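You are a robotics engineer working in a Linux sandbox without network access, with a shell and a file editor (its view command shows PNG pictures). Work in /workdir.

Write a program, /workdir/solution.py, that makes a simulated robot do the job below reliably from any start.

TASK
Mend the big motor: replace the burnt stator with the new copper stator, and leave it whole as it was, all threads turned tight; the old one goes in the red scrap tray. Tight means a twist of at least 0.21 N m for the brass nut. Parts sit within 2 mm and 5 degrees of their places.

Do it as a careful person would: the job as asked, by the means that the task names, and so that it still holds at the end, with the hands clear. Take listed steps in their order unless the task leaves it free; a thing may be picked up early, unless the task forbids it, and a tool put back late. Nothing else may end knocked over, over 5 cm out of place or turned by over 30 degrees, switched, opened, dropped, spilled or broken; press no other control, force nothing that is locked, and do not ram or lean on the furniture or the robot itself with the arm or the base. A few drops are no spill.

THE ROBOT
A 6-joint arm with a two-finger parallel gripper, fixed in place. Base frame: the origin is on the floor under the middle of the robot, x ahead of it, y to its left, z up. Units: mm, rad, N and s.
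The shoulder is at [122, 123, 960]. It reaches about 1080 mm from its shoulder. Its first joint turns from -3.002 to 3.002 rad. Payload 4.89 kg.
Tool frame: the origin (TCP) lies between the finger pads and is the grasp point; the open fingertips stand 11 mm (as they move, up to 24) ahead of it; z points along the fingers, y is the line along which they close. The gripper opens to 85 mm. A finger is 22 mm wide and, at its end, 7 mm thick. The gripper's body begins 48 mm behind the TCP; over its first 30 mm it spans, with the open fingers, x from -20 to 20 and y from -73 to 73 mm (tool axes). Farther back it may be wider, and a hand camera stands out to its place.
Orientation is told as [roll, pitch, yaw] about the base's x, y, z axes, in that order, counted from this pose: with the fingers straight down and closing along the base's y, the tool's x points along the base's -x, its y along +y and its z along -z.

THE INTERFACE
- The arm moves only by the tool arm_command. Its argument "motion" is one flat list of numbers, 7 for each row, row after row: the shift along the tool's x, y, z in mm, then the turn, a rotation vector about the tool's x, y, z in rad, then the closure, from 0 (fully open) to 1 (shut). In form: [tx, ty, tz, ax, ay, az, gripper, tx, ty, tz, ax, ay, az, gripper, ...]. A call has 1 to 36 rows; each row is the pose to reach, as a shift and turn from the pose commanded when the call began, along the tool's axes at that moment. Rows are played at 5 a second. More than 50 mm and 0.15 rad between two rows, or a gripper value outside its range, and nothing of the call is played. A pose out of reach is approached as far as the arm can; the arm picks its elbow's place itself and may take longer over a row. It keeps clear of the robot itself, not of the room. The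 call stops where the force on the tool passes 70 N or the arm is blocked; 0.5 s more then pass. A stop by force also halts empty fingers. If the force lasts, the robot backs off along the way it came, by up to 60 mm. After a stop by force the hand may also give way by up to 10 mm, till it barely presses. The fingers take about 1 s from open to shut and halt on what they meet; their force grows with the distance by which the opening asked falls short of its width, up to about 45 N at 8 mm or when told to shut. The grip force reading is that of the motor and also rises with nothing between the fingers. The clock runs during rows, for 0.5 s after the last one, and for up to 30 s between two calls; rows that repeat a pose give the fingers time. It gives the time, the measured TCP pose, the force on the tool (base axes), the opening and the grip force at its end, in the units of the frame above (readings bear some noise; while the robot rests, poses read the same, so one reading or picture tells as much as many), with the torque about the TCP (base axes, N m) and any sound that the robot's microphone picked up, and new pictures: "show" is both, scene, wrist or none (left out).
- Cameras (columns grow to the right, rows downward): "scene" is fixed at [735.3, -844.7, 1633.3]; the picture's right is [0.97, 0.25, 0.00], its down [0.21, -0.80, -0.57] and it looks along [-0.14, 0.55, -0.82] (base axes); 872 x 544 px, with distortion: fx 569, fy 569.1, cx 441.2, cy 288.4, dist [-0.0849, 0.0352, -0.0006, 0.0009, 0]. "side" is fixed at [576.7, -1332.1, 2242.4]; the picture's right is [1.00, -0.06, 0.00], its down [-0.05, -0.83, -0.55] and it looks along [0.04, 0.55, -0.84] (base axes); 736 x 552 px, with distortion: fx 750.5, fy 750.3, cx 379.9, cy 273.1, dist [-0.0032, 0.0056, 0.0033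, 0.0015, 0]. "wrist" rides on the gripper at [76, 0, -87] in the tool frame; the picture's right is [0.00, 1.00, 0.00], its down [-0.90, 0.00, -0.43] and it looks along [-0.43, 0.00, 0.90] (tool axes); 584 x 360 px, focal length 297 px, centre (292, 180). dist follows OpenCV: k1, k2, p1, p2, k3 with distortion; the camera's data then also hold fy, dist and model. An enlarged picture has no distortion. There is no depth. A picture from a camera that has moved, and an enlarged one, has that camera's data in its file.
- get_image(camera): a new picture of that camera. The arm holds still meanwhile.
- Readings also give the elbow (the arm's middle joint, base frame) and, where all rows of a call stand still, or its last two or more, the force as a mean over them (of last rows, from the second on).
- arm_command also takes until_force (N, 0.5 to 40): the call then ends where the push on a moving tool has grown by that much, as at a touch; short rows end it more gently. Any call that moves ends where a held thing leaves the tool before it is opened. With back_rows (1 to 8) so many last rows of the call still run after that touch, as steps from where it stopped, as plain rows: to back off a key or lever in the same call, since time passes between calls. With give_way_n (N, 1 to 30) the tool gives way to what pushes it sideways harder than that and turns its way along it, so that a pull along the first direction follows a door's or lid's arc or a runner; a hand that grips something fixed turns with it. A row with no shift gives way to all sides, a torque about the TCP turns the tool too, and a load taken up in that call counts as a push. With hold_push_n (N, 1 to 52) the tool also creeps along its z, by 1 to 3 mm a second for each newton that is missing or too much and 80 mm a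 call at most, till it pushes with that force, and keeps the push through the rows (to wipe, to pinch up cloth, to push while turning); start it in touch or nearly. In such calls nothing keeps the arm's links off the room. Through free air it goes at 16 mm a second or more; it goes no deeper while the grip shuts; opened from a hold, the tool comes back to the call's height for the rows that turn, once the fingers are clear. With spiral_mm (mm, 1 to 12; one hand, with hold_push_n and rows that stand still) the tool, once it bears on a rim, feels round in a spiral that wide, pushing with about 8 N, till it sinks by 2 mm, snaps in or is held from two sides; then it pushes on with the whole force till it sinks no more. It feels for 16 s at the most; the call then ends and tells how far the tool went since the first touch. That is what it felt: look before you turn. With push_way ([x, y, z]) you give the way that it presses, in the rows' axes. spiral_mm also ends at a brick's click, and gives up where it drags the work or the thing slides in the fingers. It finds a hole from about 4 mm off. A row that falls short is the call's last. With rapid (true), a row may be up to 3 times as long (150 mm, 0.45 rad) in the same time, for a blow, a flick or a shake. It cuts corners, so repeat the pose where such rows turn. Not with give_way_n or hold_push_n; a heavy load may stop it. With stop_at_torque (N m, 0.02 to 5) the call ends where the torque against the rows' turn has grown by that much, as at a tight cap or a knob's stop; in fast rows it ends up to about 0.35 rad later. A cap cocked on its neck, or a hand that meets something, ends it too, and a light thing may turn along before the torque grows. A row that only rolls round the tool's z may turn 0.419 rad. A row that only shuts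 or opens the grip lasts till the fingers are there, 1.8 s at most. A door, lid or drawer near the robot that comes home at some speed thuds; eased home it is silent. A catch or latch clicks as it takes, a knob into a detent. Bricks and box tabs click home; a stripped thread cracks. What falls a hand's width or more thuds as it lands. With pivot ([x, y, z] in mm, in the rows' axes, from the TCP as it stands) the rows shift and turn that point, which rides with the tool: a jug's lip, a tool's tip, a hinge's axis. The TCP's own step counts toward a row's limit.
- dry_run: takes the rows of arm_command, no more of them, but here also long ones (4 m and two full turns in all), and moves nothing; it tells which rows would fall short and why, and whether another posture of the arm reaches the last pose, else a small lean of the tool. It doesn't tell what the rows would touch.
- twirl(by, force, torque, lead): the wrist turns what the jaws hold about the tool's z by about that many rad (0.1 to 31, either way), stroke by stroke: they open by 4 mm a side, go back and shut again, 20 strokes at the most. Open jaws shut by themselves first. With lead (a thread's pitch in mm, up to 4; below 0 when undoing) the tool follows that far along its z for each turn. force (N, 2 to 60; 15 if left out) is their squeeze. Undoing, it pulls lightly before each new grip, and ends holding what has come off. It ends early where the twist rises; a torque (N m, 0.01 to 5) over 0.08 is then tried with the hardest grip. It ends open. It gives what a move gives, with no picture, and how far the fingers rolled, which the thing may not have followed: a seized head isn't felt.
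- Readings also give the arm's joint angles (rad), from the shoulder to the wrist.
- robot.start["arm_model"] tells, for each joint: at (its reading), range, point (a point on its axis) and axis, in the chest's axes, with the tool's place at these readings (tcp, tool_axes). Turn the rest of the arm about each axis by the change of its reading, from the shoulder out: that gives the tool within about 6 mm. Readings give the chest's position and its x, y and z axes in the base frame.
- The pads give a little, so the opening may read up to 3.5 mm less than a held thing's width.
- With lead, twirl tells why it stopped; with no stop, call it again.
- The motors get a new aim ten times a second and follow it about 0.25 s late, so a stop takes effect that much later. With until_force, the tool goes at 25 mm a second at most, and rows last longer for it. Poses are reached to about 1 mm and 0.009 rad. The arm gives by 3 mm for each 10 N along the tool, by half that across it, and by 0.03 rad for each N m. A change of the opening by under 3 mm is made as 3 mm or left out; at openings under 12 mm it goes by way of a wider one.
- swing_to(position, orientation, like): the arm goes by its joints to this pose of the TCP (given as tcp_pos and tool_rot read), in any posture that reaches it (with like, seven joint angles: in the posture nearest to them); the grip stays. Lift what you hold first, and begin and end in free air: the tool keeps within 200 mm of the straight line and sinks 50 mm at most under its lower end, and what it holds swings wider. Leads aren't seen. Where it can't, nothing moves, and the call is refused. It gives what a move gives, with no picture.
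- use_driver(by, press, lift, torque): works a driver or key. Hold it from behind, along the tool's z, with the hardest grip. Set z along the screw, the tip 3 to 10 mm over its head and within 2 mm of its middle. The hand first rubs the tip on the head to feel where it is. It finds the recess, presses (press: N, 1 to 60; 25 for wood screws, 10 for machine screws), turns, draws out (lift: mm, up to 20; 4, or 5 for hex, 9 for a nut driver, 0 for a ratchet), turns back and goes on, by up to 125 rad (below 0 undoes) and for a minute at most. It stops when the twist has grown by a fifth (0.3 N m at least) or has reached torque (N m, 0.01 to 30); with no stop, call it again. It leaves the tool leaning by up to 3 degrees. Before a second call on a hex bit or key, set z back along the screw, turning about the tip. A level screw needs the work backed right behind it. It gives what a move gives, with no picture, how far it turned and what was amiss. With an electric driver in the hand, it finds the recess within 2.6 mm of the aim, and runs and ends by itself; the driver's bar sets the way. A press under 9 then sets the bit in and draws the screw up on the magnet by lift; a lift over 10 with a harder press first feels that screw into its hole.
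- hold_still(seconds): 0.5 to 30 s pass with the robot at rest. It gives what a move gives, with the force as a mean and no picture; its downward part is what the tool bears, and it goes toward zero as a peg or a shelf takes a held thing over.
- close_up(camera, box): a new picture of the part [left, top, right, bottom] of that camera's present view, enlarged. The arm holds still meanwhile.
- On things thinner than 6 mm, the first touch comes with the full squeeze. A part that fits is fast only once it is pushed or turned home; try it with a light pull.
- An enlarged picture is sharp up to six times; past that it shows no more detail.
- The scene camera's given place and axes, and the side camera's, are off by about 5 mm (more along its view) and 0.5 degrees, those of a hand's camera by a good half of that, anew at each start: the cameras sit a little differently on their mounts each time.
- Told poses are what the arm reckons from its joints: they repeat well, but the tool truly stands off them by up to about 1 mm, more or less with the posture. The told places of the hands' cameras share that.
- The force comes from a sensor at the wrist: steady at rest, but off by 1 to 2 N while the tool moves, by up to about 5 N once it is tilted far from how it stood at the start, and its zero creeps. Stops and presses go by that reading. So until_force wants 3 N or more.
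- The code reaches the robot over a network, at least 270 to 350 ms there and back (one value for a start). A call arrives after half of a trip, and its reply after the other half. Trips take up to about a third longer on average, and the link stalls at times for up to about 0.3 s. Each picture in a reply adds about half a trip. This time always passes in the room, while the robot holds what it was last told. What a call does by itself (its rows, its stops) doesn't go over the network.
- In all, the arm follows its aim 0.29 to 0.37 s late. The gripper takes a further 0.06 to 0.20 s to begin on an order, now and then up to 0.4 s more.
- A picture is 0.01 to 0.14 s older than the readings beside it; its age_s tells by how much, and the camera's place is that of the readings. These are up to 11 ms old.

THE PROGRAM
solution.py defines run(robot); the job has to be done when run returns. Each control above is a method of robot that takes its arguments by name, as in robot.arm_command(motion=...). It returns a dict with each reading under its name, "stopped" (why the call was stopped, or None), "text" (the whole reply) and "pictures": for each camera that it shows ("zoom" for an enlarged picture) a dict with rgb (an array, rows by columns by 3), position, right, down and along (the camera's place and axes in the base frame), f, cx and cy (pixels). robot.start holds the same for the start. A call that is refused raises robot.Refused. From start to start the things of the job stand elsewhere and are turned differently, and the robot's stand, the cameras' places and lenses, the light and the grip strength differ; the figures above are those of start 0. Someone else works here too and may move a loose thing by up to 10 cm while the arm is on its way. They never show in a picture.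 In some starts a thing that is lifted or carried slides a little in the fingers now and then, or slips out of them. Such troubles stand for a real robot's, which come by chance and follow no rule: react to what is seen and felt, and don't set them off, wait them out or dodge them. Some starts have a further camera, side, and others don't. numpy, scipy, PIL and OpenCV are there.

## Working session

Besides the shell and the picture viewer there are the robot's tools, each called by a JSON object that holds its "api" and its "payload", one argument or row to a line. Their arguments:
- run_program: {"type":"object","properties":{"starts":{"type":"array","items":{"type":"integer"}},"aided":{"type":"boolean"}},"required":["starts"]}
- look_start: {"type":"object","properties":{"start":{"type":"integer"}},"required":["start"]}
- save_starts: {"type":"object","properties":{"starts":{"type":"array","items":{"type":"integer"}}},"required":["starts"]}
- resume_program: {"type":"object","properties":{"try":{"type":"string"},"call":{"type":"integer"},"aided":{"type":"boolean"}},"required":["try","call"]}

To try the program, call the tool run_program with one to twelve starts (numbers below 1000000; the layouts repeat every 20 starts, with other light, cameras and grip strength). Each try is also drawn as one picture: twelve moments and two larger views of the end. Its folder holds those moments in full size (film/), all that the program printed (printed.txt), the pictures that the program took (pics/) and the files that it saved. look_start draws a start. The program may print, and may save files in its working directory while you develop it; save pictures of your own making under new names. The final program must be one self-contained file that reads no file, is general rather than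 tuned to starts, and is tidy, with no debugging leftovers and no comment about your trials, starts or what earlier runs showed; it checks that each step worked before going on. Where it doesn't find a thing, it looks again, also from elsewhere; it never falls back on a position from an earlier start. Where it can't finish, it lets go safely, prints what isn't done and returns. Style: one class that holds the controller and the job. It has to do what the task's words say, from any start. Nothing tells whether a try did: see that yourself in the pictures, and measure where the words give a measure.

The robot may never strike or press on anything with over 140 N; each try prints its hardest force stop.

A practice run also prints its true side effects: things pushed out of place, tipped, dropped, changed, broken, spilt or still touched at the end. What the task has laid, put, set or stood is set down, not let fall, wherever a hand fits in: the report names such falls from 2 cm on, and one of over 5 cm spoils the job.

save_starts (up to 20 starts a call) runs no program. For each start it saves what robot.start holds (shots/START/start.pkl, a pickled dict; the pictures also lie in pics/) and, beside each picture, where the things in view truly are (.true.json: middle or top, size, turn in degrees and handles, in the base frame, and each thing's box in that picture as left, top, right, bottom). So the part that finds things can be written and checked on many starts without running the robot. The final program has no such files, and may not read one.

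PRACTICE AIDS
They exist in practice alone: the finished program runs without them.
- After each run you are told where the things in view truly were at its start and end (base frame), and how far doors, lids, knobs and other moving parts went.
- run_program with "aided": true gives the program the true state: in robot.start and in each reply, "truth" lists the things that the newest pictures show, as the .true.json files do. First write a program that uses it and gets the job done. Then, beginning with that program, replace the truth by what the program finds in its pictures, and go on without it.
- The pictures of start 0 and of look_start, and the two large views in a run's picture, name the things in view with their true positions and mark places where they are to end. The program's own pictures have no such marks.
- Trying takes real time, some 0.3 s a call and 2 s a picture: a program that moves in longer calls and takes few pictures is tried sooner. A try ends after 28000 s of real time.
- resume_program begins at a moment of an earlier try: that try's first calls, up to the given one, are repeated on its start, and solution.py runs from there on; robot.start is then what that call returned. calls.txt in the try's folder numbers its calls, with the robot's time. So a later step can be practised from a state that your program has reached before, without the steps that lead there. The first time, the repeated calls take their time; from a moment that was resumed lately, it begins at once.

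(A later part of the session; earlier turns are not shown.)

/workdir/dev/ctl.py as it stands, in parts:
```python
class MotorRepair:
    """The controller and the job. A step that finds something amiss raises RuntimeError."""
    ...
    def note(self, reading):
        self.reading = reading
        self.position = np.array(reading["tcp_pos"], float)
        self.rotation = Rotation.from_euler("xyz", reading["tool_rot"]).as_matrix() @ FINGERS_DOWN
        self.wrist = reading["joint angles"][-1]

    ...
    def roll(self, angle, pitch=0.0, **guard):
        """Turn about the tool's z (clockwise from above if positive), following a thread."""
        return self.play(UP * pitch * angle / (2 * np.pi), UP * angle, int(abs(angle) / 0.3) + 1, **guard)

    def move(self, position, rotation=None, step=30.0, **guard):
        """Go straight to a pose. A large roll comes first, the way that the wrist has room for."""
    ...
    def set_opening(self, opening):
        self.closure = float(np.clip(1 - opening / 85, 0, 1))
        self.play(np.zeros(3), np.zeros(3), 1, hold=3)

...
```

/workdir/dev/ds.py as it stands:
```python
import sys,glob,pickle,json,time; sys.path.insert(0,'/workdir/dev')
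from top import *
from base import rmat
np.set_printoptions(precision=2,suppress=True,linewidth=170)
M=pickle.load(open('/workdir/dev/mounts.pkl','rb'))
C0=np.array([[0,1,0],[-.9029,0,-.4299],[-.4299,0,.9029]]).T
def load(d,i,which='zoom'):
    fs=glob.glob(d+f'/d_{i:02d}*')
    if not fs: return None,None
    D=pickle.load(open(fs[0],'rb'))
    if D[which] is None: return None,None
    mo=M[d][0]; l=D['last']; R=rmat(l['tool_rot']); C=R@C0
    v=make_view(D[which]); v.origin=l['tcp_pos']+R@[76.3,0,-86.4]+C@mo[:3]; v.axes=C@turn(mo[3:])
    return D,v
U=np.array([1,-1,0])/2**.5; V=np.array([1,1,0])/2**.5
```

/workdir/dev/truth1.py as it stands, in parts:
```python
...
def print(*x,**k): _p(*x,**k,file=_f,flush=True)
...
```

```bash
cd /workdir; cut -c1-170 runs/016_start0/log.txt | head -150
```

```text
 0 find_motor()
  look scene f0
  look wrist f1
  look side f2
  look wrist f3
  10 measure nut [ 675.  -444.   825.5] -> [ 678.87 -441.05  822.56] q 0.88 tilt 0.6 true [679.0, -438.0, 818.0] tilt 0 yaw -45.0 z4
 10 find_motor -> None foot [ 678.87 -441.05  737.06] eye [ 77.5   -0.62 -86.3 ]
 10 calibrate()
  10 touch_nut()
   16 measure nut [ 678.87 -441.05  822.56] -> [ 679.1  -440.68  824.  ] q 0.93 tilt 0.3 true [679.0, -438.0, 818.0] tilt 0 yaw -45.0 z5
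  29 touch_nut -> None foot [ 679.1  -440.68  739.26] eye [ 77.5   -0.62 -86.3 ]
  30 measure nut [ 679.1  -440.68  824.76] -> [ 679.15 -440.76  823.7 ] q 0.93 tilt 0.8 true [679.0, -438.0, 818.0] tilt 0 yaw -45.0 z6
  32 measure nut [ 679.1  -440.68  824.76] -> [ 679.18 -440.61  824.84] q 0.96 tilt 1.0 true [679.0, -438.0, 818.0] tilt 0 yaw -45.0 z7
  35 measure nut [ 679.1  -440.68  824.76] -> [ 679.21 -441.03  824.37] q 0.99 tilt 0.3 true [679.0, -438.0, 818.0] tilt 0 yaw -45.0 z8
  37 measure nut [ 679.1  -440.68  824.76] -> [ 678.55 -440.81  824.7 ] q 0.86 tilt 0.3 true [679.0, -438.0, 818.0] tilt 0 yaw -45.0 z9
  40 measure nut [ 679.1  -440.68  824.76] -> [ 680.97 -439.5   824.76] q 0.97 tilt 0.5 true [679.0, -438.0, 818.0] tilt 0 yaw -45.0 z10
  43 measure nut [ 679.1  -440.68  824.76] -> [ 679.05 -440.98  824.49] q 0.98 tilt 0.7 true [679.0, -438.0, 818.0] tilt 0 yaw -45.0 z11
  47 measure nut [ 679.1  -440.68  824.76] -> [ 676.06 -438.26  824.5 ] q 0.99 tilt 0.5 true [679.0, -438.0, 818.0] tilt 0 yaw -45.0 z12
  51 measure nut [ 679.1  -440.68  824.76] -> [ 678.28 -435.43  824.48] q 0.96 tilt 0.3 true [679.0, -438.0, 818.0] tilt 0 yaw -45.0 z13
 51 calibrate -> None foot [ 678.71 -438.09  739.26] eye [ 75.93   0.8  -86.2 ]
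 51 survey()
  look wrist f14
 60 survey -> None tray [ 564.71 -310.09  739.26] card 131.00 spots 60
 60 search(copper stator)
  look wrist f15
  62 measure copper stator [ 712.71 -550.09  761.26] -> [ 715.27 -548.91  759.25] q 0.92 tilt 0.7 true [716.0, -549.0, 751.0] tilt 0 yaw -61.0 z16
 62 pick(nut)
  62 approach(nut)
   62 plan nut -> ([ 678.71 -438.09  835.97],R) lean 0 yaw 46
   70 measure nut [ 678.71 -438.09  824.76] -> [ 678.46 -437.94  824.16] q 0.93 tilt 0.3 true [679.0, -438.0, 818.0] tilt 0 yaw -45.0 z17
   74 measure nut [ 678.46 -437.94  824.16] -> [ 678.78 -438.08  824.69] q 0.99 tilt 0.5 true [679.0, -438.0, 818.0] tilt 0 yaw -45.0 z18
  74 unscrew()
   82 squeeze(nut) -> None w 29.1 gf 44.6 F [0.3, 1.5, -0.2] T 0.0 j6 2.85 z 836.0
   87 turn_nut(-5.70) -> False w 29.1 gf 44.8 F [0.8, 0.4, -0.2] T -0.02 j6 -2.84 z 837.0
   100 squeeze(nut) -> None w 29.6 gf 44.6 F [-2.0, 0.2, -0.3] T -0.03 j6 2.85 z 837.7
   105 turn_nut(-5.70) -> False w 29.1 gf 44.5 F [0.0, 0.1, -0.5] T -0.02 j6 -2.85 z 838.9
   118 squeeze(nut) -> None w 29.6 gf 44.6 F [0.1, 0.0, -0.1] T 0.0 j6 2.85 z 838.8
   123 turn_nut(-5.70) -> False w 29.6 gf 44.2 F [0.2, 0.6, -0.8] T -0.03 j6 -2.85 z 839.9
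   136 squeeze(nut) -> None w 29.6 gf 44.9 F [-0.9, 2.9, 0.6] T -0.01 j6 2.85 z 839.8
   140 turn_nut(-5.70) -> False w 29.6 gf 45.0 F [-0.8, 2.6, -0.6] T -0.03 j6 -2.85 z 840.9
   153 squeeze(nut) -> None w 30.1 gf 44.8 F [0.1, 0.1, -0.2] T 0.01 j6 2.85 z 840.1
   158 turn_nut(-5.70) -> False w 30.1 gf 44.7 F [-0.1, 0.9, -0.4] T -0.03 j6 -2.85 z 841.4
   170 squeeze(nut) -> None w 30.1 gf 44.8 F [2.9, -1.8, -0.6] T 0.01 j6 2.85 z 841.9
   176 turn_nut(-5.70) -> False w 30.1 gf 44.6 F [1.3, -2.4, -1.1] T -0.03 j6 -2.85 z 843.1
   188 squeeze(nut) -> None w 30.1 gf 45.0 F [0.2, 0.3, 0.0] T 0.01 j6 2.85 z 842.7
   193 turn_nut(-5.70) -> False w 30.1 gf 44.4 F [0.4, 0.4, -0.3] T 0.01 j6 -2.85 z 843.4
 198 park()
  198 plan nut -> ([ 548.22 -452.24  765.5 ],R) lean 0 yaw 46
  198 carry([ 548.71 -452.09  768.26])
   198 plan nut -> ([ 548.22 -452.24  779.5 ],R) lean 0 yaw 46
   206 measure nut [ 549.05 -451.57  768.56] -> [ 548.5  -451.66  768.9 ] q 0.99 tilt 1.0 true [549.0, -452.0, 762.0] tilt 0 yaw 11.0 z19
  210 lower(754.26) -> True top [ 548.4  -451.86  754.5 ] F [0.5, 0.6, -0.3]
  210 release()
   214 measure nut [ 548.4  -451.86  754.5 ] -> [ 548.72 -451.55  754.49] q 0.99 tilt 0.6 true [549.0, -452.0, 747.0] tilt 0 yaw 11.0 z20
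 214 pick(bell)
  214 approach(bell)
   214 plan bell -> ([ 678.71 -438.09  808.86],R) lean 0 yaw 46
   225 measure bell [ 678.71 -438.09  809.76] -> [ 679.28 -437.43  808.97] q 0.69 tilt 0.0 true [679.0, -438.0, 795.0] tilt 0 yaw -43.0 z21
   228 measure bell [ 679.28 -437.43  808.97] -> [ 679.38 -437.61  808.94] q 0.74 tilt 0.0 true [679.0, -438.0, 795.0] tilt 0 yaw -43.0 z22
  231 squeeze(bell) -> None w 49.9 gf 42.9 F [0.1, 0.8, 0.0] T 0.02 j6 -1.59 z 807.9
 235 park()
  235 plan bell -> ([ 586.13 -526.48  769.23],R) lean 0 yaw 46
  235 carry([ 586.71 -526.09  784.26])
   235 plan bell -> ([ 586.13 -526.48  783.23],R) lean 0 yaw 46
   242 measure bell [ 586.78 -526.2   784.84] -> [ 586.52 -526.39  785.34] q 0.96 tilt 0.4 true [586.0, -527.0, 771.0] tilt 0 yaw -43.0 z23
  246 lower(770.26) -> True top [ 586.52 -526.69  770.04] F [0.3, 0.5, -0.5]
  246 release()
   250 measure bell [ 586.52 -526.69  770.04] -> [ 586.71 -526.56  769.4 ] q 0.96 tilt 0.1 true [586.0, -527.0, 756.0] tilt 0 yaw -43.0 z24
 250 pick(burnt stator)
  250 approach(burnt stator)
   250 plan burnt stator -> ([ 678.71 -438.09  805.77],R) lean 0 yaw 46
   261 measure burnt stator [ 678.71 -438.09  800.26] -> [ 678.82 -437.82  799.32] q 0.62 tilt 0.0 true [679.0, -438.0, 790.0] tilt 0 yaw -45.0 z25
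   264 measure burnt stator [ 678.82 -437.82  799.32] -> [ 679.36 -437.72  799.36] q 0.84 tilt 0.0 true [679.0, -438.0, 790.0] tilt 0 yaw -45.0 z26
  267 squeeze(burnt stator) -> None w 40.8 gf 43.4 F [0.8, 0.8, -0.4] T 0.01 j6 -1.59 z 804.3
 271 scrap()
  look wrist f27
  274 carry([ 562.71 -312.09  779.26])
   274 plan burnt stator -> ([ 562.65 -312.57  784.21],R) lean 0 yaw 46
   280 measure burnt stator [ 562.96 -312.72  779.86] -> [ 563.11 -312.91  780.15] q 0.98 tilt 0.2 true [563.0, -314.0, 770.0] tilt 0 yaw -45.0 z28
  283 lower(765.26) -> True top [ 563.41 -313.02  764.95] F [-0.1, 0.7, -0.5]
  283 release()
   288 measure burnt stator [ 563.41 -313.02  764.95] -> [ 563.06 -313.23  764.74] q 0.99 tilt 0.4 true [563.0, -314.0, 755.0] tilt 0 yaw -45.0 z29
  look wrist f30
 288 pick(copper stator)
  288 approach(copper stator)
   288 plan copper stator -> ([ 715.27 -548.91  764.76],R) lean 0 yaw 46
   301 measure copper stator [ 715.27 -548.91  759.25] -> [ 715.51 -549.03  760.61] q 0.99 tilt 0.4 true [716.0, -549.0, 751.0] tilt 0 yaw -61.0 z31
   305 measure copper stator [ 715.51 -549.03  760.61] -> [ 715.61 -548.85  760.63] q 0.98 tilt 0.4 true [716.0, -549.0, 751.0] tilt 0 yaw -61.0 z32
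  308 squeeze(copper stator) -> None w 39.7 gf 42.9 F [0.1, 0.8, -0.4] T 0.01 j6 -1.66 z 766.1
  !STOP 312.4 stopped in row 13: the held thing left the tool; the commanded pose is now the measured one 14.4
  !TEXT heard: thud
 !RAISE pick the copper stator slipped out of the fingers
 312 let_go()
 316 survey()
  look wrist f33
 318 survey -> None tray [ 564.71 -310.09  739.26] card 132.00 spots 60
 318 pick(copper stator)
  318 approach(copper stator)
   318 search(copper stator)
    look wrist f34
    321 measure copper stator [ 716.71 -554.09  761.26] -> [ 717.13 -553.81  759.18] q 0.94 tilt 0.5 true [718.0, -554.0, 751.0] tilt 0 yaw -59.0 z35
   321 plan copper stator -> ([ 717.13 -553.81  764.69],R) lean 0 yaw 67
   330 measure copper stator [ 717.13 -553.81  759.18] -> [ 717.59 -553.43  760.42] q 0.94 tilt 0.3 true [718.0, -554.0, 751.0] tilt 0 yaw -59.0 z36
   334 measure copper stator [ 717.59 -553.43  760.42] -> [ 717.64 -553.28  760.99] q 0.97 tilt 0.4 true [718.0, -554.0, 751.0] tilt 0 yaw -59.0 z37
  337 squeeze(copper stator) -> None w 40.8 gf 43.4 F [0.1, 1.1, -0.7] T 0.03 j6 -2.03 z 766.2
 342 mount()
  342 carry([ 678.71 -438.09  858.76])
   342 plan copper stator -> ([ 678.27 -438.41  863.98],R) lean 0 yaw 52
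   346 measure copper stator [ 678.82 -438.28  858.59] -> [ 678.77 -438.09  858.5 ] q 0.97 tilt 0.4 true [679.0, -439.0, 849.0] tilt 0 yaw -74.0 z38
  354 lower(800.26) -> True top [ 679.08 -438.3   799.8 ] F [-0.1, 1.5, 0.1]
  354 release()
   358 measure copper stator [ 679.08 -438.3   799.8 ] -> [ 678.86 -438.25  799.5 ] q 0.91 tilt 0.0 true [679.0, -439.0, 790.0] tilt 0 yaw -74.0 z39
 358 pick(bell)
  358 approach(bell)
   358 plan bell -> ([ 586.71 -526.56  768.49],R) lean 0 yaw 52
   369 measure bell [ 586.71 -526.56  769.4 ] -> [ 586.42 -526.62  769.39] q 0.99 tilt 0.1 true [586.0, -527.0, 756.0] tilt 0 yaw -43.0 z40
   372 measure bell [ 586.42 -526.62  769.39] -> [ 586.39 -526.36  770.09] q 0.96 tilt 0.5 true [586.0, -527.0, 756.0] tilt 0 yaw -43.0 z41
  375 squeeze(bell) -> None w 49.6 gf 43.0 F [-0.2, 1.0, 0.4] T 0.02 j6 -1.88 z 769.1
 380 mount()
  380 carry([ 678.71 -438.09  867.76])
   380 plan bell -> ([ 679.03 -438.33  866.78],R) lean 0 yaw 52
   384 measure bell [ 678.79 -438.46  867.29] -> [ 679.21 -438.52  867.07] q 0.96 tilt 0.4 true [679.0, -439.0, 853.0] tilt 0 yaw -45.0 z42
   386 measure bell [ 679.21 -437.32  867.77] -> [ 679.13 -437.43  867.93] q 0.95 tilt 0.4 true [679.0, -438.0, 853.0] tilt 0 yaw -45.0 z43
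   388 measure bell [ 678.03 -437.93  868.63] -> [ 678.08 -437.86  868.53] q 0.95 tilt 0.4 true [678.0, -438.0, 854.0] tilt 0 yaw -45.0 z44
   390 measure bell [ 678.38 -438.66  867.63] -> [ 678.41 -438.63  867.58] q 0.95 tilt 0.4 true [678.0, -439.0, 853.0] tilt 0 yaw -45.0 z45
   392 measure bell [ 679.31 -438.43  867.18] -> [ 679.27 -438.48  867.26] q 0.96 tilt 0.4 true [679.0, -439.0, 853.0] tilt 0 yaw -45.0 z46
  !RAISE carry the bell does not line up
 !RAISE mount the bell does not line up
 394 let_go()
  394 park()
   394 plan bell -> ([ 476.65 -408.21  769.41],R) lean 0 yaw 52
   394 carry([ 476.71 -408.09  784.26])
    394 plan bell -> ([ 476.65 -408.21  783.41],R) lean 0 yaw 52
    402 measure bell [ 476.76 -407.58  784.06] -> [ 476.86 -407.44  783.84] q 0.93 tilt 0.5 true [477.0, -408.0, 770.0] tilt 1 yaw -45.0 z47
   406 lower(770.26) -> True top [ 477.06 -407.64  770.04] F [0.1, 0.9, 0.2]
   406 release()
    410 measure bell [ 477.06 -407.64  770.04] -> [ 476.99 -408.19  769.91] q 0.98 tilt 0.3 true [477.0, -409.0, 756.0] tilt 0 yaw -46.0 z48
 416 survey()
  look wrist f49
 419 survey -> None tray [ 564.71 -310.09  739.26] card 131.00 spots 60
 419 pick(bell)
  419 approach(bell)
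   419 plan bell -> ([ 476.99 -408.19  769.  ],R) lean 0 yaw 48
   429 measure bell [ 476.99 -408.19  769.91] -> [ 476.96 -408.41  769.89] q 0.96 tilt 0.3 true [477.0, -409.0, 756.0] tilt 0 yaw -46.0 z50
   432 measure bell [ 476.96 -408.41  769.89] -> [ 477.07 -407.88  769.95] q 0.95 tilt 0.3 true [477.0, -409.0, 756.0] tilt 0 yaw -46.0 z51
  435 squeeze(bell) -> None w 49.9 gf 43.9 F [0.2, 1.0, -0.5] T 0.02 j6 -1.84 z 768.8
 440 mount()
  440 carry([ 678.71 -438.09  867.76])
   440 plan bell -> ([ 678.64 -438.61  866.61],R) lean 0 yaw 48
   445 measure bell [ 678.98 -438.98  867.65] -> [ 679.2  -439.09  867.68] q 0.96 tilt 0.6 true [679.0, -440.0, 854.0] tilt 0 yaw -46.0 z52
```

```bash
cd /workdir; grep -n -A60 "screw_down" runs/016_start0/log.txt | cut -c1-330 | tail -28; grep -B3 -A12 '!STOP' runs/016_start2/log.txt | cut -c1-170 | grep -v -e look -e survey; grep -h "plan copper\|calibrate ->" runs/016_start1/log.txt
```

```text
283: 737 screw_down()
284-  743 squeeze(nut) -> None w 29.6 gf 44.5 F [-2.4, -0.3, -0.3] T 0.0 j6 -2.85 z 842.9
285-  749 turn_nut(5.70) -> False w 29.6 gf 44.6 F [-0.2, 0.6, 2.5] T 0.04 j6 2.85 z 841.9
286-  760 squeeze(nut) -> None w 29.1 gf 44.4 F [-1.8, 2.4, -0.8] T -0.03 j6 -2.85 z 842.2
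287-  766 turn_nut(5.70) -> False w 29.1 gf 44.8 F [0.2, 1.1, 2.2] T 0.03 j6 2.85 z 840.9
288-  777 squeeze(nut) -> None w 29.1 gf 44.7 F [-0.8, 0.7, -0.8] T 0.03 j6 -2.85 z 841.3
289-  784 turn_nut(5.70) -> False w 29.1 gf 44.8 F [0.1, 1.1, 2.2] T 0.03 j6 2.85 z 840.0
290-  795 squeeze(nut) -> None w 29.6 gf 44.6 F [-2.7, -0.2, -0.8] T 0.03 j6 -2.85 z 840.3
291-  801 turn_nut(5.70) -> False w 29.1 gf 44.3 F [0.0, 0.9, 2.6] T 0.05 j6 2.85 z 839.0
292-  812 squeeze(nut) -> None w 29.6 gf 44.6 F [-0.3, 0.7, -0.1] T 0.02 j6 -2.85 z 838.9
293-  818 turn_nut(5.70) -> False w 29.6 gf 45.0 F [0.8, 1.2, 2.4] T 0.04 j6 2.85 z 838.0
294-  829 squeeze(nut) -> None w 30.1 gf 45.2 F [0.5, 1.1, 0.1] T 0.02 j6 -2.84 z 838.2
295-  836 turn_nut(5.70) -> False w 30.1 gf 44.9 F [0.2, 0.7, 1.9] T 0.03 j6 2.86 z 836.8
296-  847 squeeze(nut) -> None w 30.1 gf 45.1 F [-0.1, 1.2, -0.7] T 0.01 j6 -2.85 z 837.0
297-   !STOP 851.9 stopped in row 15: the torque grew by the amount asked; the commanded pose is now the measured one 30.1
298-  852 turn_nut(5.70) -> True w 30.1 gf 44.2 F [0.3, 0.3, -0.6] T -0.12 j6 1.04 z 836.4
299- 854 tighten()
300-  860 squeeze(nut) -> None w 30.1 gf 44.4 F [-0.4, 1.1, -0.5] T 0.0 j6 -1.00 z 836.5
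301-0.02   865 squeeze(nut) -> None w 30.1 gf 45.4 F [-0.3, 1.0, -0.5] T 0.01 j6 -1.00 z 836.0
302-0.13 0.18 0.15 0.19 0.19 0.23 0.24 0.19 0.18 0.13 0.01 0.11 0.21 0.26 0.30 0.29 0.36 0.33 0.35 0.39 0.44  897 measure nut [ 678.71 -438.09  824.76] -> [ 678.7  -438.09  824.62] q 0.93 tilt 0.4 true [679.0, -438.0, 818.0] tilt 0 yaw -48.0 z100
  325 plan bell -> ([ 561.67 -624.82  770.59],R) lean 0 yaw 46
  325 carry([ 561.6  -625.01  785.66])
   325 plan bell -> ([ 561.67 -624.82  784.59],R) lean 0 yaw 46
   !STOP 332.9 stopped in row 11: the held thing left the tool; the commanded pose is now the measured one 11.6
  !RAISE carry the bell slipped out of the fingers
 !RAISE park the bell slipped out of the fingers
 333 let_go()
 342 pick(bell)
  342 approach(bell)
   342 search(bell)
    !TEXT out of reach, approached as far as the arm can: row 1 (row 1: joint 3 at its end (1 is at the shoulder); short by 12.0 mm and 0.087 rad)
    344 measure bell [ 535.6  -603.01  771.66] -> [ 535.97 -603.26  773.4 ] q 0.86 tilt 0.5 true [536.0, -602.0, 756.0] tilt 0 yaw -42.0 z55
--
   574 measure copper stator [ 675.91 -461.8   762.77] -> [ 676.06 -461.61  762.59] q 0.94 tilt 0.1 true [676.0, -461.0, 751.0] tilt 0 yaw -131.0 z102
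   578 measure copper stator [ 676.06 -461.61  762.59] -> [ 675.98 -461.54  762.74] q 0.94 tilt 0.3 true [676.0, -461.0, 751.0] tilt 0 yaw -131.0 z103
  581 squeeze(copper stator) -> None w 40.8 gf 45.1 F [0.4, 0.0, 0.4] T 0.01 j6 -1.74 z 768.5
  !STOP 582.8 stopped in row 4: the held thing left the tool; the commanded pose is now the measured one 0.0
 !RAISE pick the copper stator slipped out of the fingers
 583 let_go()
  !TEXT out of reach, approached as far as the arm can: row 9 (row 9: joint 3 at its end (1 is at the shoulder); short by 11.0 mm and 0.0 rad)
 592 pick(copper stator)
  592 approach(copper stator)
   592 search(copper stator)
    !TEXT out of reach, approached as far as the arm can: row 1 (row 1: joint 3 at its end (1 is at the shoulder); short by 13.0 mm and 0.052 rad)
    594 measure copper stator [ 673.6  -461.01  762.66] -> !None q 0.42 true [675.0, -461.0, 751.0] tilt 0 yaw -132.0 z106
--
 727 mount()
  727 carry([ 643.6  -545.01  869.16])
   727 plan bell -> ([ 643.9  -544.91  869.06],R) lean 0 yaw 49
   !STOP 729.1 stopped in row 5: the held thing left the tool; the commanded pose is now the measured one 4.0
   !TEXT heard: thud
  !RAISE carry the bell slipped out of the fingers
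 !RAISE mount the bell slipped out of the fingers
 729 let_go()
 734 pick(bell)
  734 approach(bell)
   734 search(bell)
    !TEXT out of reach, approached as far as the arm can: row 1 (row 1: joint 3 at its end (1 is at the shoulder); short by 12.0 mm and 0.07 rad)
--
  920 squeeze(nut) -> None w 29.6 gf 45.2 F [1.3, -0.2, 0.6] T -0.02 j6 -2.85 z 839.7
  927 turn_nut(5.70) -> False w 29.6 gf 45.2 F [0.3, 0.5, 3.5] T 0.03 j6 2.85 z 838.5
  938 squeeze(nut) -> None w 29.2 gf 44.9 F [-0.2, -1.1, -0.2] T -0.04 j6 -2.85 z 839.0
   !STOP 943.5 stopped in row 15: the torque grew by the amount asked; the commanded pose is now the measured one 29.2
  944 turn_nut(5.70) -> True w 29.2 gf 44.9 F [0.1, -0.5, 1.0] T -0.13 j6 1.03 z 838.2
 946 tighten()
  952 squeeze(nut) -> None w 29.2 gf 45.0 F [0.7, 0.4, -0.3] T 0.03 j6 -1.00 z 837.5
0.00   956 squeeze(nut) -> None w 29.2 gf 44.8 F [0.3, -0.4, -0.4] T 0.01 j6 -1.00 z 837.6
0.09 0.14 0.15 0.13 0.16 0.21 0.23 0.23 0.23 0.27 0.29 0.37 0.30 0.38 0.38  983 measure nut [ 643.6  -545.01  826.6 ] -> [ 643.78 -544.96  825.74] q 0.96 tilt 0.1 true [6
 !TEXT out of reach, approached as far as the arm can: row 7 (row 7: joint 3 at its end (1 is at the shoulder); short by 20.0 mm and 0.0 rad)
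 49 calibrate -> None foot [ 749.46 -438.54  739.86] eye [ 73.39  -0.06 -83.85]
   289 plan copper stator -> ([ 856.89 -584.84  768.41],R) lean 20 yaw -14
  317 plan copper stator -> ([ 549.52 -414.66  770.18],R) lean 20 yaw 46
   317 plan copper stator -> ([ 549.52 -414.66  784.18],R) lean 20 yaw 46
   335 plan copper stator -> ([ 552.8  -411.18  767.15],R) lean 0 yaw 46
   358 plan copper stator -> ([ 749.3  -438.55  864.96],R) lean 0 yaw 46
```

```bash
cd /workdir; head -3 runs/016_start2/calls.txt | cut -c1-200; grep -n " 946\.\| 945\.\| 944\.\| 947\." runs/016_start2/calls.txt | cut -c1-160;  grep -n " 7[345]\.[0-9]" runs/016_start0/calls.txt | cut -c1-160 | head; grep -n " 85[2-5]\.[0-9]" runs/016_start0/calls.txt | cut -c1-160
```

```text
1 0.2 s get_image
2 0.8 s get_image
3 1.4 s get_image
455:455 945.6 s arm_command
46:46 73.8 s arm_command
47:47 74.2 s close_up
437:437 854.1 s arm_command
```

```bash
cd /workdir; cat > dev/exp1.py <<'E'

def run(robot):
    s=MotorRepair.__new__(MotorRepair); s.robot=robot; s.held=None; s.closure=1-42/85
    s.note(robot.hold_still(seconds=0.5))
    def st():
        r=robot.get_image(camera='wrist'); T={t['name']:t for t in r['truth'] if 'centre' in t}
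        return T['brass nut']['yaw'],T['large motor bell']['yaw']
    first=s.reading['clock']<200
    s.set_opening(42); s.roll(-1.0-s.wrist)
    z=[robot.hold_still(seconds=t)['wrist_torque'][2] for t in (0.5,0.5,0.5,2,2,2)]; print('zero',z); z=np.mean(z)
    s.set_opening(0); print(st())
    for d,n in ([(-0.06,16),(0.06,30)] if first else [(0.06,34)]):
        out=[]
        for k in range(n):
            s.roll(d); a=s.reading['wrist_torque'][2]-z; b=robot.hold_still(seconds=1)['wrist_torque'][2]-z
            y=st(); out.append('%.0f:%.2f/%.2f n%.0f b%.0f w%.0f'%(np.degrees(s.wrist+1),a,b,*y,s.reading['gripper_width']))
            if b>0.55: break
        print(' | '.join(out))
    s.set_opening(42); print(st())
E
cat dev/top.py dev/ctl.py dev/exp1.py > solution.py
```

```text
(no output)
```

{"api": "resume_program", "payload": {
  "try": "016_start0",
  "call": 46,
  "aided": true
}}

```text
start 0: the program ran to its end; ended at 257 s after 151 calls; force stops 0; side effects: none; picture: runs/017_start0/film.png
truly, at the start (base frame, mm): copper stator middle [716.0, -549.0, 751.0], turned -61.0 degrees; large motor bell middle [679.0, -438.0, 795.0], turned -45.0 degrees; brass nut middle [679.0, -438.0, 818.0], turned -45.0 degrees; burnt stator middle [679.0, -438.0, 790.0], turned -45.0 degrees; red scrap tray top [566.0, -311.0, 744.0], turned -45.0 degrees; door lever middle [609.0, 130.0, 1021.0], turned to -0.0 degrees (shut 0.0, open 40.0); door middle [404.0, 334.0, 999.0], turned to 0.0 degrees (shut 0.0, open 100.0); red scrap tray middle [566.0, -311.0, 752.0], turned -45.0 degrees
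truly, at the end (base frame, mm): copper stator middle [716.0, -549.0, 751.0], turned -61.0 degrees; large motor bell middle [679.0, -438.0, 795.0], turned -57.0 degrees; brass nut middle [679.0, -438.0, 818.0], turned -82.0 degrees; burnt stator middle [679.0, -438.0, 790.0], turned -45.0 degrees; red scrap tray top [566.0, -311.0, 744.0], turned -45.0 degrees; red scrap tray middle [566.0, -311.0, 752.0], turned -45.0 degrees; leaflet middle [850.0, -291.0, 873.0], turned -45.0 degrees; red banana plug middle [886.0, -681.0, 746.0], turned -45.0 degrees; red test lead middle [852.0, -760.0, 743.0]; red banana plug middle [930.0, -725.0, 746.0], turned -45.0 degrees; black banana plug middle [967.0, -762.0, 746.0], turned -45.0 degrees
truly, parts that move: door lever turns from 0 (shut) to 40 (open) degrees: -0 at the start, -0 to -0 on the way, -0 at the end; door turns from 0 (shut) to 100 (open) degrees: 0 at the start, 0 to 0 on the way, 0 at the end
zero [0.03, 0.03, 0.02, 0.03, 0.02, 0.02]
(-45.0, -45.0)
-3:-0.08/-0.02 n-41 b-44 w30 | -7:-0.07/-0.03 n-38 b-44 w30 | -10:-0.05/-0.02 n-35 b-43 w30 | -13:-0.07/-0.03 n-31 b-42 w30 | -17:-0.07/-0.03 n-28 b-42 w30 | -21:-0.05/-0.02 n-24 b-41 w30 | -24:-0.07/-0.03 n-21 b-41 w30 | -27:-0.05/-0.02 n-18 b-40 w30 | -31:-0.04/-0.02 n-14 b-40 w30 | -34:-0.04/-0.03 n-10 b-40 w30 | -38:-0.04/-0.03 n-7 b-40 w30 | -41:-0.04/-0.04 n-4 b-40 w30 | -45:-0.04/-0.03 n0 b-40 w30 | -48:-0.04/-0.03 n3 b-40 w30 | -52:-0.03/-0.03 n7 b-40 w30 | -55:-0.04/-0.03 n10 b-40 w30
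-52:0.02/-0.00 n7 b-40 w30 | -48:0.02/0.01 n3 b-40 w30 | -45:0.03/0.01 n0 b-40 w30 | -41:0.02/0.01 n-3 b-40 w30 | -38:0.03/0.01 n-7 b-40 w30 | -34:0.04/0.02 n-10 b-40 w30 | -31:0.04/0.02 n-14 b-40 w30 | -27:0.04/0.02 n-17 b-40 w30 | -24:0.06/0.04 n-21 b-40 w30 | -21:0.06/0.03 n-24 b-40 w30 | -17:0.08/0.04 n-28 b-41 w30 | -14:0.08/0.03 n-31 b-41 w30 | -10:0.07/0.04 n-34 b-42 w30 | -7:0.08/0.04 n-38 b-42 w30 | -3:0.07/0.04 n-41 b-43 w30 | -0:0.08/0.05 n-45 b-43 w30 | 3:0.08/0.04 n-48 b-44 w30 | 7:0.09/0.04 n-51 b-45 w30 | 10:0.08/0.04 n-55 b-46 w30 | 14:0.08/0.05 n-58 b-47 w30 | 17:0.09/0.03 n-61 b-48 w30 | 21:0.12/0.04 n-64 b-49 w30 | 24:0.10/0.04 n-65 b-50 w30 | 28:-0.00/-0.04 n-65 b-50 w29 | 31:0.11/0.02 n-66 b-51 w29 | 34:0.15/0.04 n-68 b-52 w29 | 38:0.18/0.03 n-72 b-53 w29 | 41:0.18/0.04 n-75 b-55 w29 | 44:0.12/0.03 n-78 b-56 w29 | 48:0.21/0.11 n-82 b-57 w29
(-82.0, -57.0)
```

{"api": "resume_program", "payload": {
  "try": "016_start0",
  "call": 437,
  "aided": true
}}

```text
start 0: the program ran to its end; ended at 1003 s after 115 calls; force stops 0; side effects: none; picture: runs/018_start0/film.png
truly, at the start (base frame, mm): copper stator middle [716.0, -549.0, 751.0], turned -61.0 degrees; large motor bell middle [679.0, -438.0, 795.0], turned -45.0 degrees; brass nut middle [679.0, -438.0, 818.0], turned -45.0 degrees; burnt stator middle [679.0, -438.0, 790.0], turned -45.0 degrees; red scrap tray top [566.0, -311.0, 744.0], turned -45.0 degrees; door lever middle [609.0, 130.0, 1021.0], turned to -0.0 degrees (shut 0.0, open 40.0); door middle [404.0, 334.0, 999.0], turned to 0.0 degrees (shut 0.0, open 100.0); red scrap tray middle [566.0, -311.0, 752.0], turned -45.0 degrees
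truly, at the end (base frame, mm): copper stator middle [667.0, -587.0, 751.0], turned -47.0 degrees; large motor bell middle [586.0, -527.0, 756.0], turned -43.0 degrees; brass nut middle [549.0, -452.0, 747.0], turned 11.0 degrees; burnt stator middle [563.0, -314.0, 755.0], turned -45.0 degrees; red scrap tray top [566.0, -311.0, 744.0], turned -45.0 degrees; red scrap tray middle [566.0, -311.0, 752.0], turned -45.0 degrees; leaflet middle [850.0, -291.0, 873.0], turned -45.0 degrees; red banana plug middle [886.0, -681.0, 746.0], turned -45.0 degrees; red test lead middle [852.0, -760.0, 743.0]; red banana plug middle [930.0, -725.0, 746.0], turned -45.0 degrees
truly, parts that move: door lever turns from 0 (shut) to 40 (open) degrees: -0 at the start, -0 to -0 on the way, -0 at the end; door turns from 0 (shut) to 100 (open) degrees: 0 at the start, 0 to 0 on the way, 0 at the end
zero [0.0, 0.01, 0.02, 0.01, 0.01, 0.01]
(11.0, -43.0)
3:-0.01/-0.01 n11 b-43 w0 | 7:-0.01/0.00 n11 b-43 w0 | 10:0.00/0.00 n11 b-43 w0 | 13:0.01/0.01 n11 b-43 w0 | 17:0.00/0.00 n11 b-43 w0 | 20:0.00/0.00 n11 b-43 w0 | 24:0.01/0.01 n11 b-43 w0 | 27:0.01/0.00 n11 b-43 w0 | 31:0.01/0.01 n11 b-43 w0 | 34:0.00/0.00 n11 b-43 w0 | 38:0.00/0.00 n11 b-43 w0 | 41:0.01/0.01 n11 b-43 w0 | 45:0.01/0.00 n11 b-43 w0 | 48:0.00/0.00 n11 b-43 w0 | 52:0.01/0.00 n11 b-43 w0 | 55:0.00/0.01 n11 b-43 w0 | 58:-0.01/-0.01 n11 b-43 w0 | 62:-0.01/-0.01 n11 b-43 w0 | 65:0.00/0.00 n11 b-43 w0 | 69:0.00/0.01 n11 b-43 w0 | 72:-0.01/0.00 n11 b-43 w0 | 76:0.00/0.00 n11 b-43 w0 | 79:0.00/0.00 n11 b-43 w0 | 83:-0.01/0.00 n11 b-43 w0 | 86:-0.01/-0.01 n11 b-43 w0 | 89:0.00/-0.01 n11 b-43 w0 | 93:-0.01/0.00 n11 b-43 w0 | 96:-0.01/-0.01 n11 b-43 w0 | 100:-0.01/0.00 n11 b-43 w0 | 103:0.00/0.00 n11 b-43 w0 | 107:0.00/0.00 n11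 b-43 w0 | 110:0.00/0.00 n11 b-43 w0 | 114:0.00/-0.01 n11 b-43 w0 | 117:0.00/0.00 n11 b-43 w0
(11.0, -43.0)
```

```bash
cd /workdir; cat > dev/exp2.py <<'E'

def run(robot):
    s=MotorRepair.__new__(MotorRepair); s.robot=robot; s.held=None; s.closure=1-42/85
    s.note(robot.hold_still(seconds=0.5))
    def st():
        r=robot.get_image(camera='wrist'); T={t['name']:t for t in r['truth'] if 'centre' in t}
        return T['brass nut']['yaw'],T['large motor bell']['yaw']
    s.set_opening(42); s.roll(-1.0-s.wrist); p=s.position.copy(); R=s.rotation.copy()
    for t in (0.1,0.21,0.21,0.25,0.3,0.3,0.35,0.4,0.4,0.5,0.7,1.0,1.0):
        r=robot.twirl(by=3,lead=1.25,force=20,torque=t); s.note(r)
        print(t,st(),[l for l in r['text'].split('\n') if not l.startswith(('clock','tcp','tool','contact','wrist_t','grip','grasp','joint','elbow','chest'))])
        s.move(p,R)
E
cat dev/top.py dev/ctl.py dev/exp2.py > solution.py
```

```text
(no output)
```

{"api": "resume_program", "payload": {
  "try": "016_start0",
  "call": 46,
  "aided": true
}}

```text
start 0: the program ran to its end; ended at 278 s after 45 calls; force stops 0; side effects: none; picture: runs/019_start0/film.png
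truly, at the start (base frame, mm): copper stator middle [716.0, -549.0, 751.0], turned -61.0 degrees; large motor bell middle [679.0, -438.0, 795.0], turned -45.0 degrees; brass nut middle [679.0, -438.0, 818.0], turned -45.0 degrees; burnt stator middle [679.0, -438.0, 790.0], turned -45.0 degrees; red scrap tray top [566.0, -311.0, 744.0], turned -45.0 degrees; door lever middle [609.0, 130.0, 1021.0], turned to -0.0 degrees (shut 0.0, open 40.0); door middle [404.0, 334.0, 999.0], turned to 0.0 degrees (shut 0.0, open 100.0); red scrap tray middle [566.0, -311.0, 752.0], turned -45.0 degrees
truly, at the end (base frame, mm): copper stator middle [716.0, -549.0, 751.0], turned -61.0 degrees; large motor bell middle [679.0, -438.0, 795.0], turned -59.0 degrees; brass nut middle [679.0, -438.0, 818.0], turned -112.0 degrees; burnt stator middle [679.0, -438.0, 790.0], turned -45.0 degrees; red scrap tray top [566.0, -311.0, 744.0], turned -45.0 degrees; red scrap tray middle [566.0, -311.0, 752.0], turned -45.0 degrees; leaflet middle [850.0, -291.0, 873.0], turned -45.0 degrees; red banana plug middle [886.0, -681.0, 746.0], turned -45.0 degrees; red test lead middle [852.0, -760.0, 743.0]; red banana plug middle [930.0, -725.0, 746.0], turned -45.0 degrees; black banana plug middle [967.0, -762.0, 746.0], turned -45.0 degrees
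truly, parts that move: door lever turns from 0 (shut) to 40 (open) degrees: -0 at the start, -0 to -0 on the way, -0 at the end; door turns from 0 (shut) to 100 (open) degrees: 0 at the start, 0 to 0 on the way, 0 at the end
0.1 (-47.0, -45.0) ['mean force: [0.16, 0.78, -0.16]', 'fingers rolled: 0.0', 'strokes: 2', 'stopped: the twist at the wrist rose to the torque asked for']
0.21 (-65.0, -47.0) ['mean force: [0.23, 0.47, -0.27]', 'fingers rolled: 0.279', 'strokes: 2', 'stopped: the twist at the wrist rose to the torque asked for']
0.21 (-68.0, -47.0) ['mean force: [0.24, 0.72, -0.03]', 'fingers rolled: 0.0', 'strokes: 2', 'stopped: the twist at the wrist rose to the torque asked for']
0.25 (-72.0, -47.0) ['mean force: [0.22, 0.48, -0.15]', 'fingers rolled: 0.017', 'strokes: 2', 'stopped: the twist at the wrist rose to the torque asked for']
0.3 (-77.0, -48.0) ['mean force: [0.5, 0.35, -0.19]', 'fingers rolled: 0.0', 'strokes: 2', 'stopped: the twist at the wrist rose to the torque asked for']
0.3 (-80.0, -49.0) ['mean force: [0.22, 0.35, -0.35]', 'fingers rolled: 0.0', 'strokes: 2', 'stopped: the twist at the wrist rose to the torque asked for']
0.35 (-85.0, -51.0) ['mean force: [0.2, 0.66, -0.58]', 'fingers rolled: 0.279', 'strokes: 2', 'stopped: the twist at the wrist rose to the torque asked for']
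0.4 (-87.0, -52.0) ['mean force: [0.28, 0.63, -0.39]', 'fingers rolled: 0.0', 'strokes: 2', 'stopped: the twist at the wrist rose to the torque asked for']
0.4 (-98.0, -54.0) ['mean force: [0.39, 0.62, -0.58]', 'fingers rolled: 0.0', 'strokes: 2', 'stopped: the twist at the wrist rose to the torque asked for']
0.5 (-106.0, -56.0) ['mean force: [0.34, 0.81, -0.66]', 'fingers rolled: 0.227', 'strokes: 2', 'stopped: the twist at the wrist rose to the torque asked for']
0.7 (-110.0, -58.0) ['mean force: [0.44, 0.69, -0.44]', 'fingers rolled: 3.002', 'strokes: 2']
1.0 (-111.0, -59.0) ['mean force: [0.5, 0.75, -0.43]', 'fingers rolled: 3.002', 'strokes: 2']
1.0 (-112.0, -59.0) ['mean force: [0.31, 0.82, -0.61]', 'fingers rolled: 3.002', 'strokes: 2']
```

```bash
cd /workdir; for k in 0 1 2; do grep -B2 "screw_down" runs/016_start$k/log.txt | head -2 | cut -c1-160; grep "turn_nut(5.70) -> True" runs/016_start$k/log.txt; tail -1 runs/016_start$k/log.txt | cut -c1-300; done; for d in runs/013_* runs/015_*; do grep " in brass\| screw" $d/log.txt | tail -1 | cut -c1-60; done | head -3
cd dev; python3 - <<'E'
from ds import *
for d in M:
    a,_=load(d,48,'full'); b,_=load(d,49,'full'); c,_=load(d,41,'full')
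    if a and b: print(d[-7:],'nut in',a['truth']['brass nut']['yaw'],'done',b['truth']['brass nut']['yaw'],'bell on',c['truth']['large motor bell']['yaw'],'done',b['truth']['large motor bell']['yaw'])
E
```

```text
  733 measure nut [ 678.68 -438.03  831.96] -> [ 678.58 -438.13  832.19] q 0.93 tilt 0.6 true [679.0, -438.0, 826.0] tilt 0 yaw 6.0 z98
  737 measure nut [ 678.58 -438.13  832.19] -> [ 678.66 -438.23  832.27] q 0.92 tilt 0.6 true [679.0, -438.0, 826.0] tilt 0 yaw 6.0 z99
  852 turn_nut(5.70) -> True w 30.1 gf 44.2 F [0.3, 0.3, -0.6] T -0.12 j6 1.04 z 836.4
0.13 0.18 0.15 0.19 0.19 0.23 0.24 0.19 0.18 0.13 0.01 0.11 0.21 0.26 0.30 0.29 0.36 0.33 0.35 0.39 0.44  897 measure nut [ 678.71 -438.09  824.76] -> [ 678.7  -438.09  824.62] q 0.93 tilt 0.4 true [679.0, -438.0, 818.0] tilt 0 yaw -48.0 z100
  584 measure nut [ 749.35 -438.31  832.72] -> [ 749.48 -438.28  832.62] q 0.91 tilt 0.6 true [750.0, -438.0, 826.0] tilt 0 yaw 3.0 z72
  588 measure nut [ 749.48 -438.28  832.62] -> [ 749.41 -438.77  832.95] q 0.95 tilt 0.2 true [750.0, -438.0, 826.0] tilt 0 yaw 3.0 z73
  704 turn_nut(5.70) -> True w 29.2 gf 36.7 F [-0.1, -1.2, -0.9] T -0.22 j6 1.07 z 836.9
0.18 0.16 0.16 0.15 0.20 0.20 0.33 0.30 0.26 0.22 0.22 0.28 0.31 0.40 0.48  742 measure nut [ 749.46 -438.54  825.36] -> [ 749.68 -438.06  824.82] q 0.95 tilt 0.8 true [750.0, -438.0, 818.0] tilt 0 yaw -60.0 z74
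  822 measure nut [ 643.77 -544.96  833.14] -> [ 643.83 -544.86  832.84] q 0.90 tilt 1.0 true [643.0, -544.0, 826.0] tilt 0 yaw 12.0 z141
  826 measure nut [ 643.83 -544.86  832.84] -> [ 643.37 -545.14  834.17] q 0.91 tilt 0.7 true [643.0, -544.0, 826.0] tilt 0 yaw 12.0 z142
  944 turn_nut(5.70) -> True w 29.2 gf 44.9 F [0.1, -0.5, 1.0] T -0.13 j6 1.03 z 838.2
 !TEXT out of reach, approached as far as the arm can: row 7 (row 7: joint 3 at its end (1 is at the shoulder); short by 20.0 mm and 0.0 rad)
424 screw F[0.3, 0.7, -0.7] T-0.16 brass  [679.0, -438.0, 81
463 screw F[1.3, 0.2, -0.1] T-0.13 brass  [643.0, -544.0, 81
423 screw F[1.9, -0.3, -0.1] T-0.13 brass  [643.0, -332.0, 8
_start0 nut in 9.0 done -38.0 bell on -43.0 done -45.0
_start2 nut in 29.0 done 29.0 bell on -43.0 done -44.0
_start3 nut in 1.0 done -47.0 bell on -43.0 done -45.0
_start4 nut in 8.0 done -40.0 bell on -44.0 done -47.0
_start5 nut in -1.0 done -55.0 bell on -43.0 done -47.0
_start8 nut in 13.0 done -38.0 bell on -43.0 done -47.0
start10 nut in 9.0 done 62.0 bell on -43.0 done -46.0
start11 nut in 9.0 done -37.0 bell on -42.0 done -44.0
start12 nut in 14.0 done -36.0 bell on -43.0 done -45.0
start14 nut in 9.0 done -39.0 bell on -40.0 done -41.0
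start15 nut in 2.0 done -48.0 bell on -42.0 done -45.0
start16 nut in 2.0 done -49.0 bell on -43.0 done -47.0
start17 nut in 13.0 done -38.0 bell on -44.0 done -47.0
start18 nut in 8.0 done -41.0 bell on -43.0 done -46.0
_start9 nut in 19.0 done -33.0 bell on -43.0 done -47.0
```

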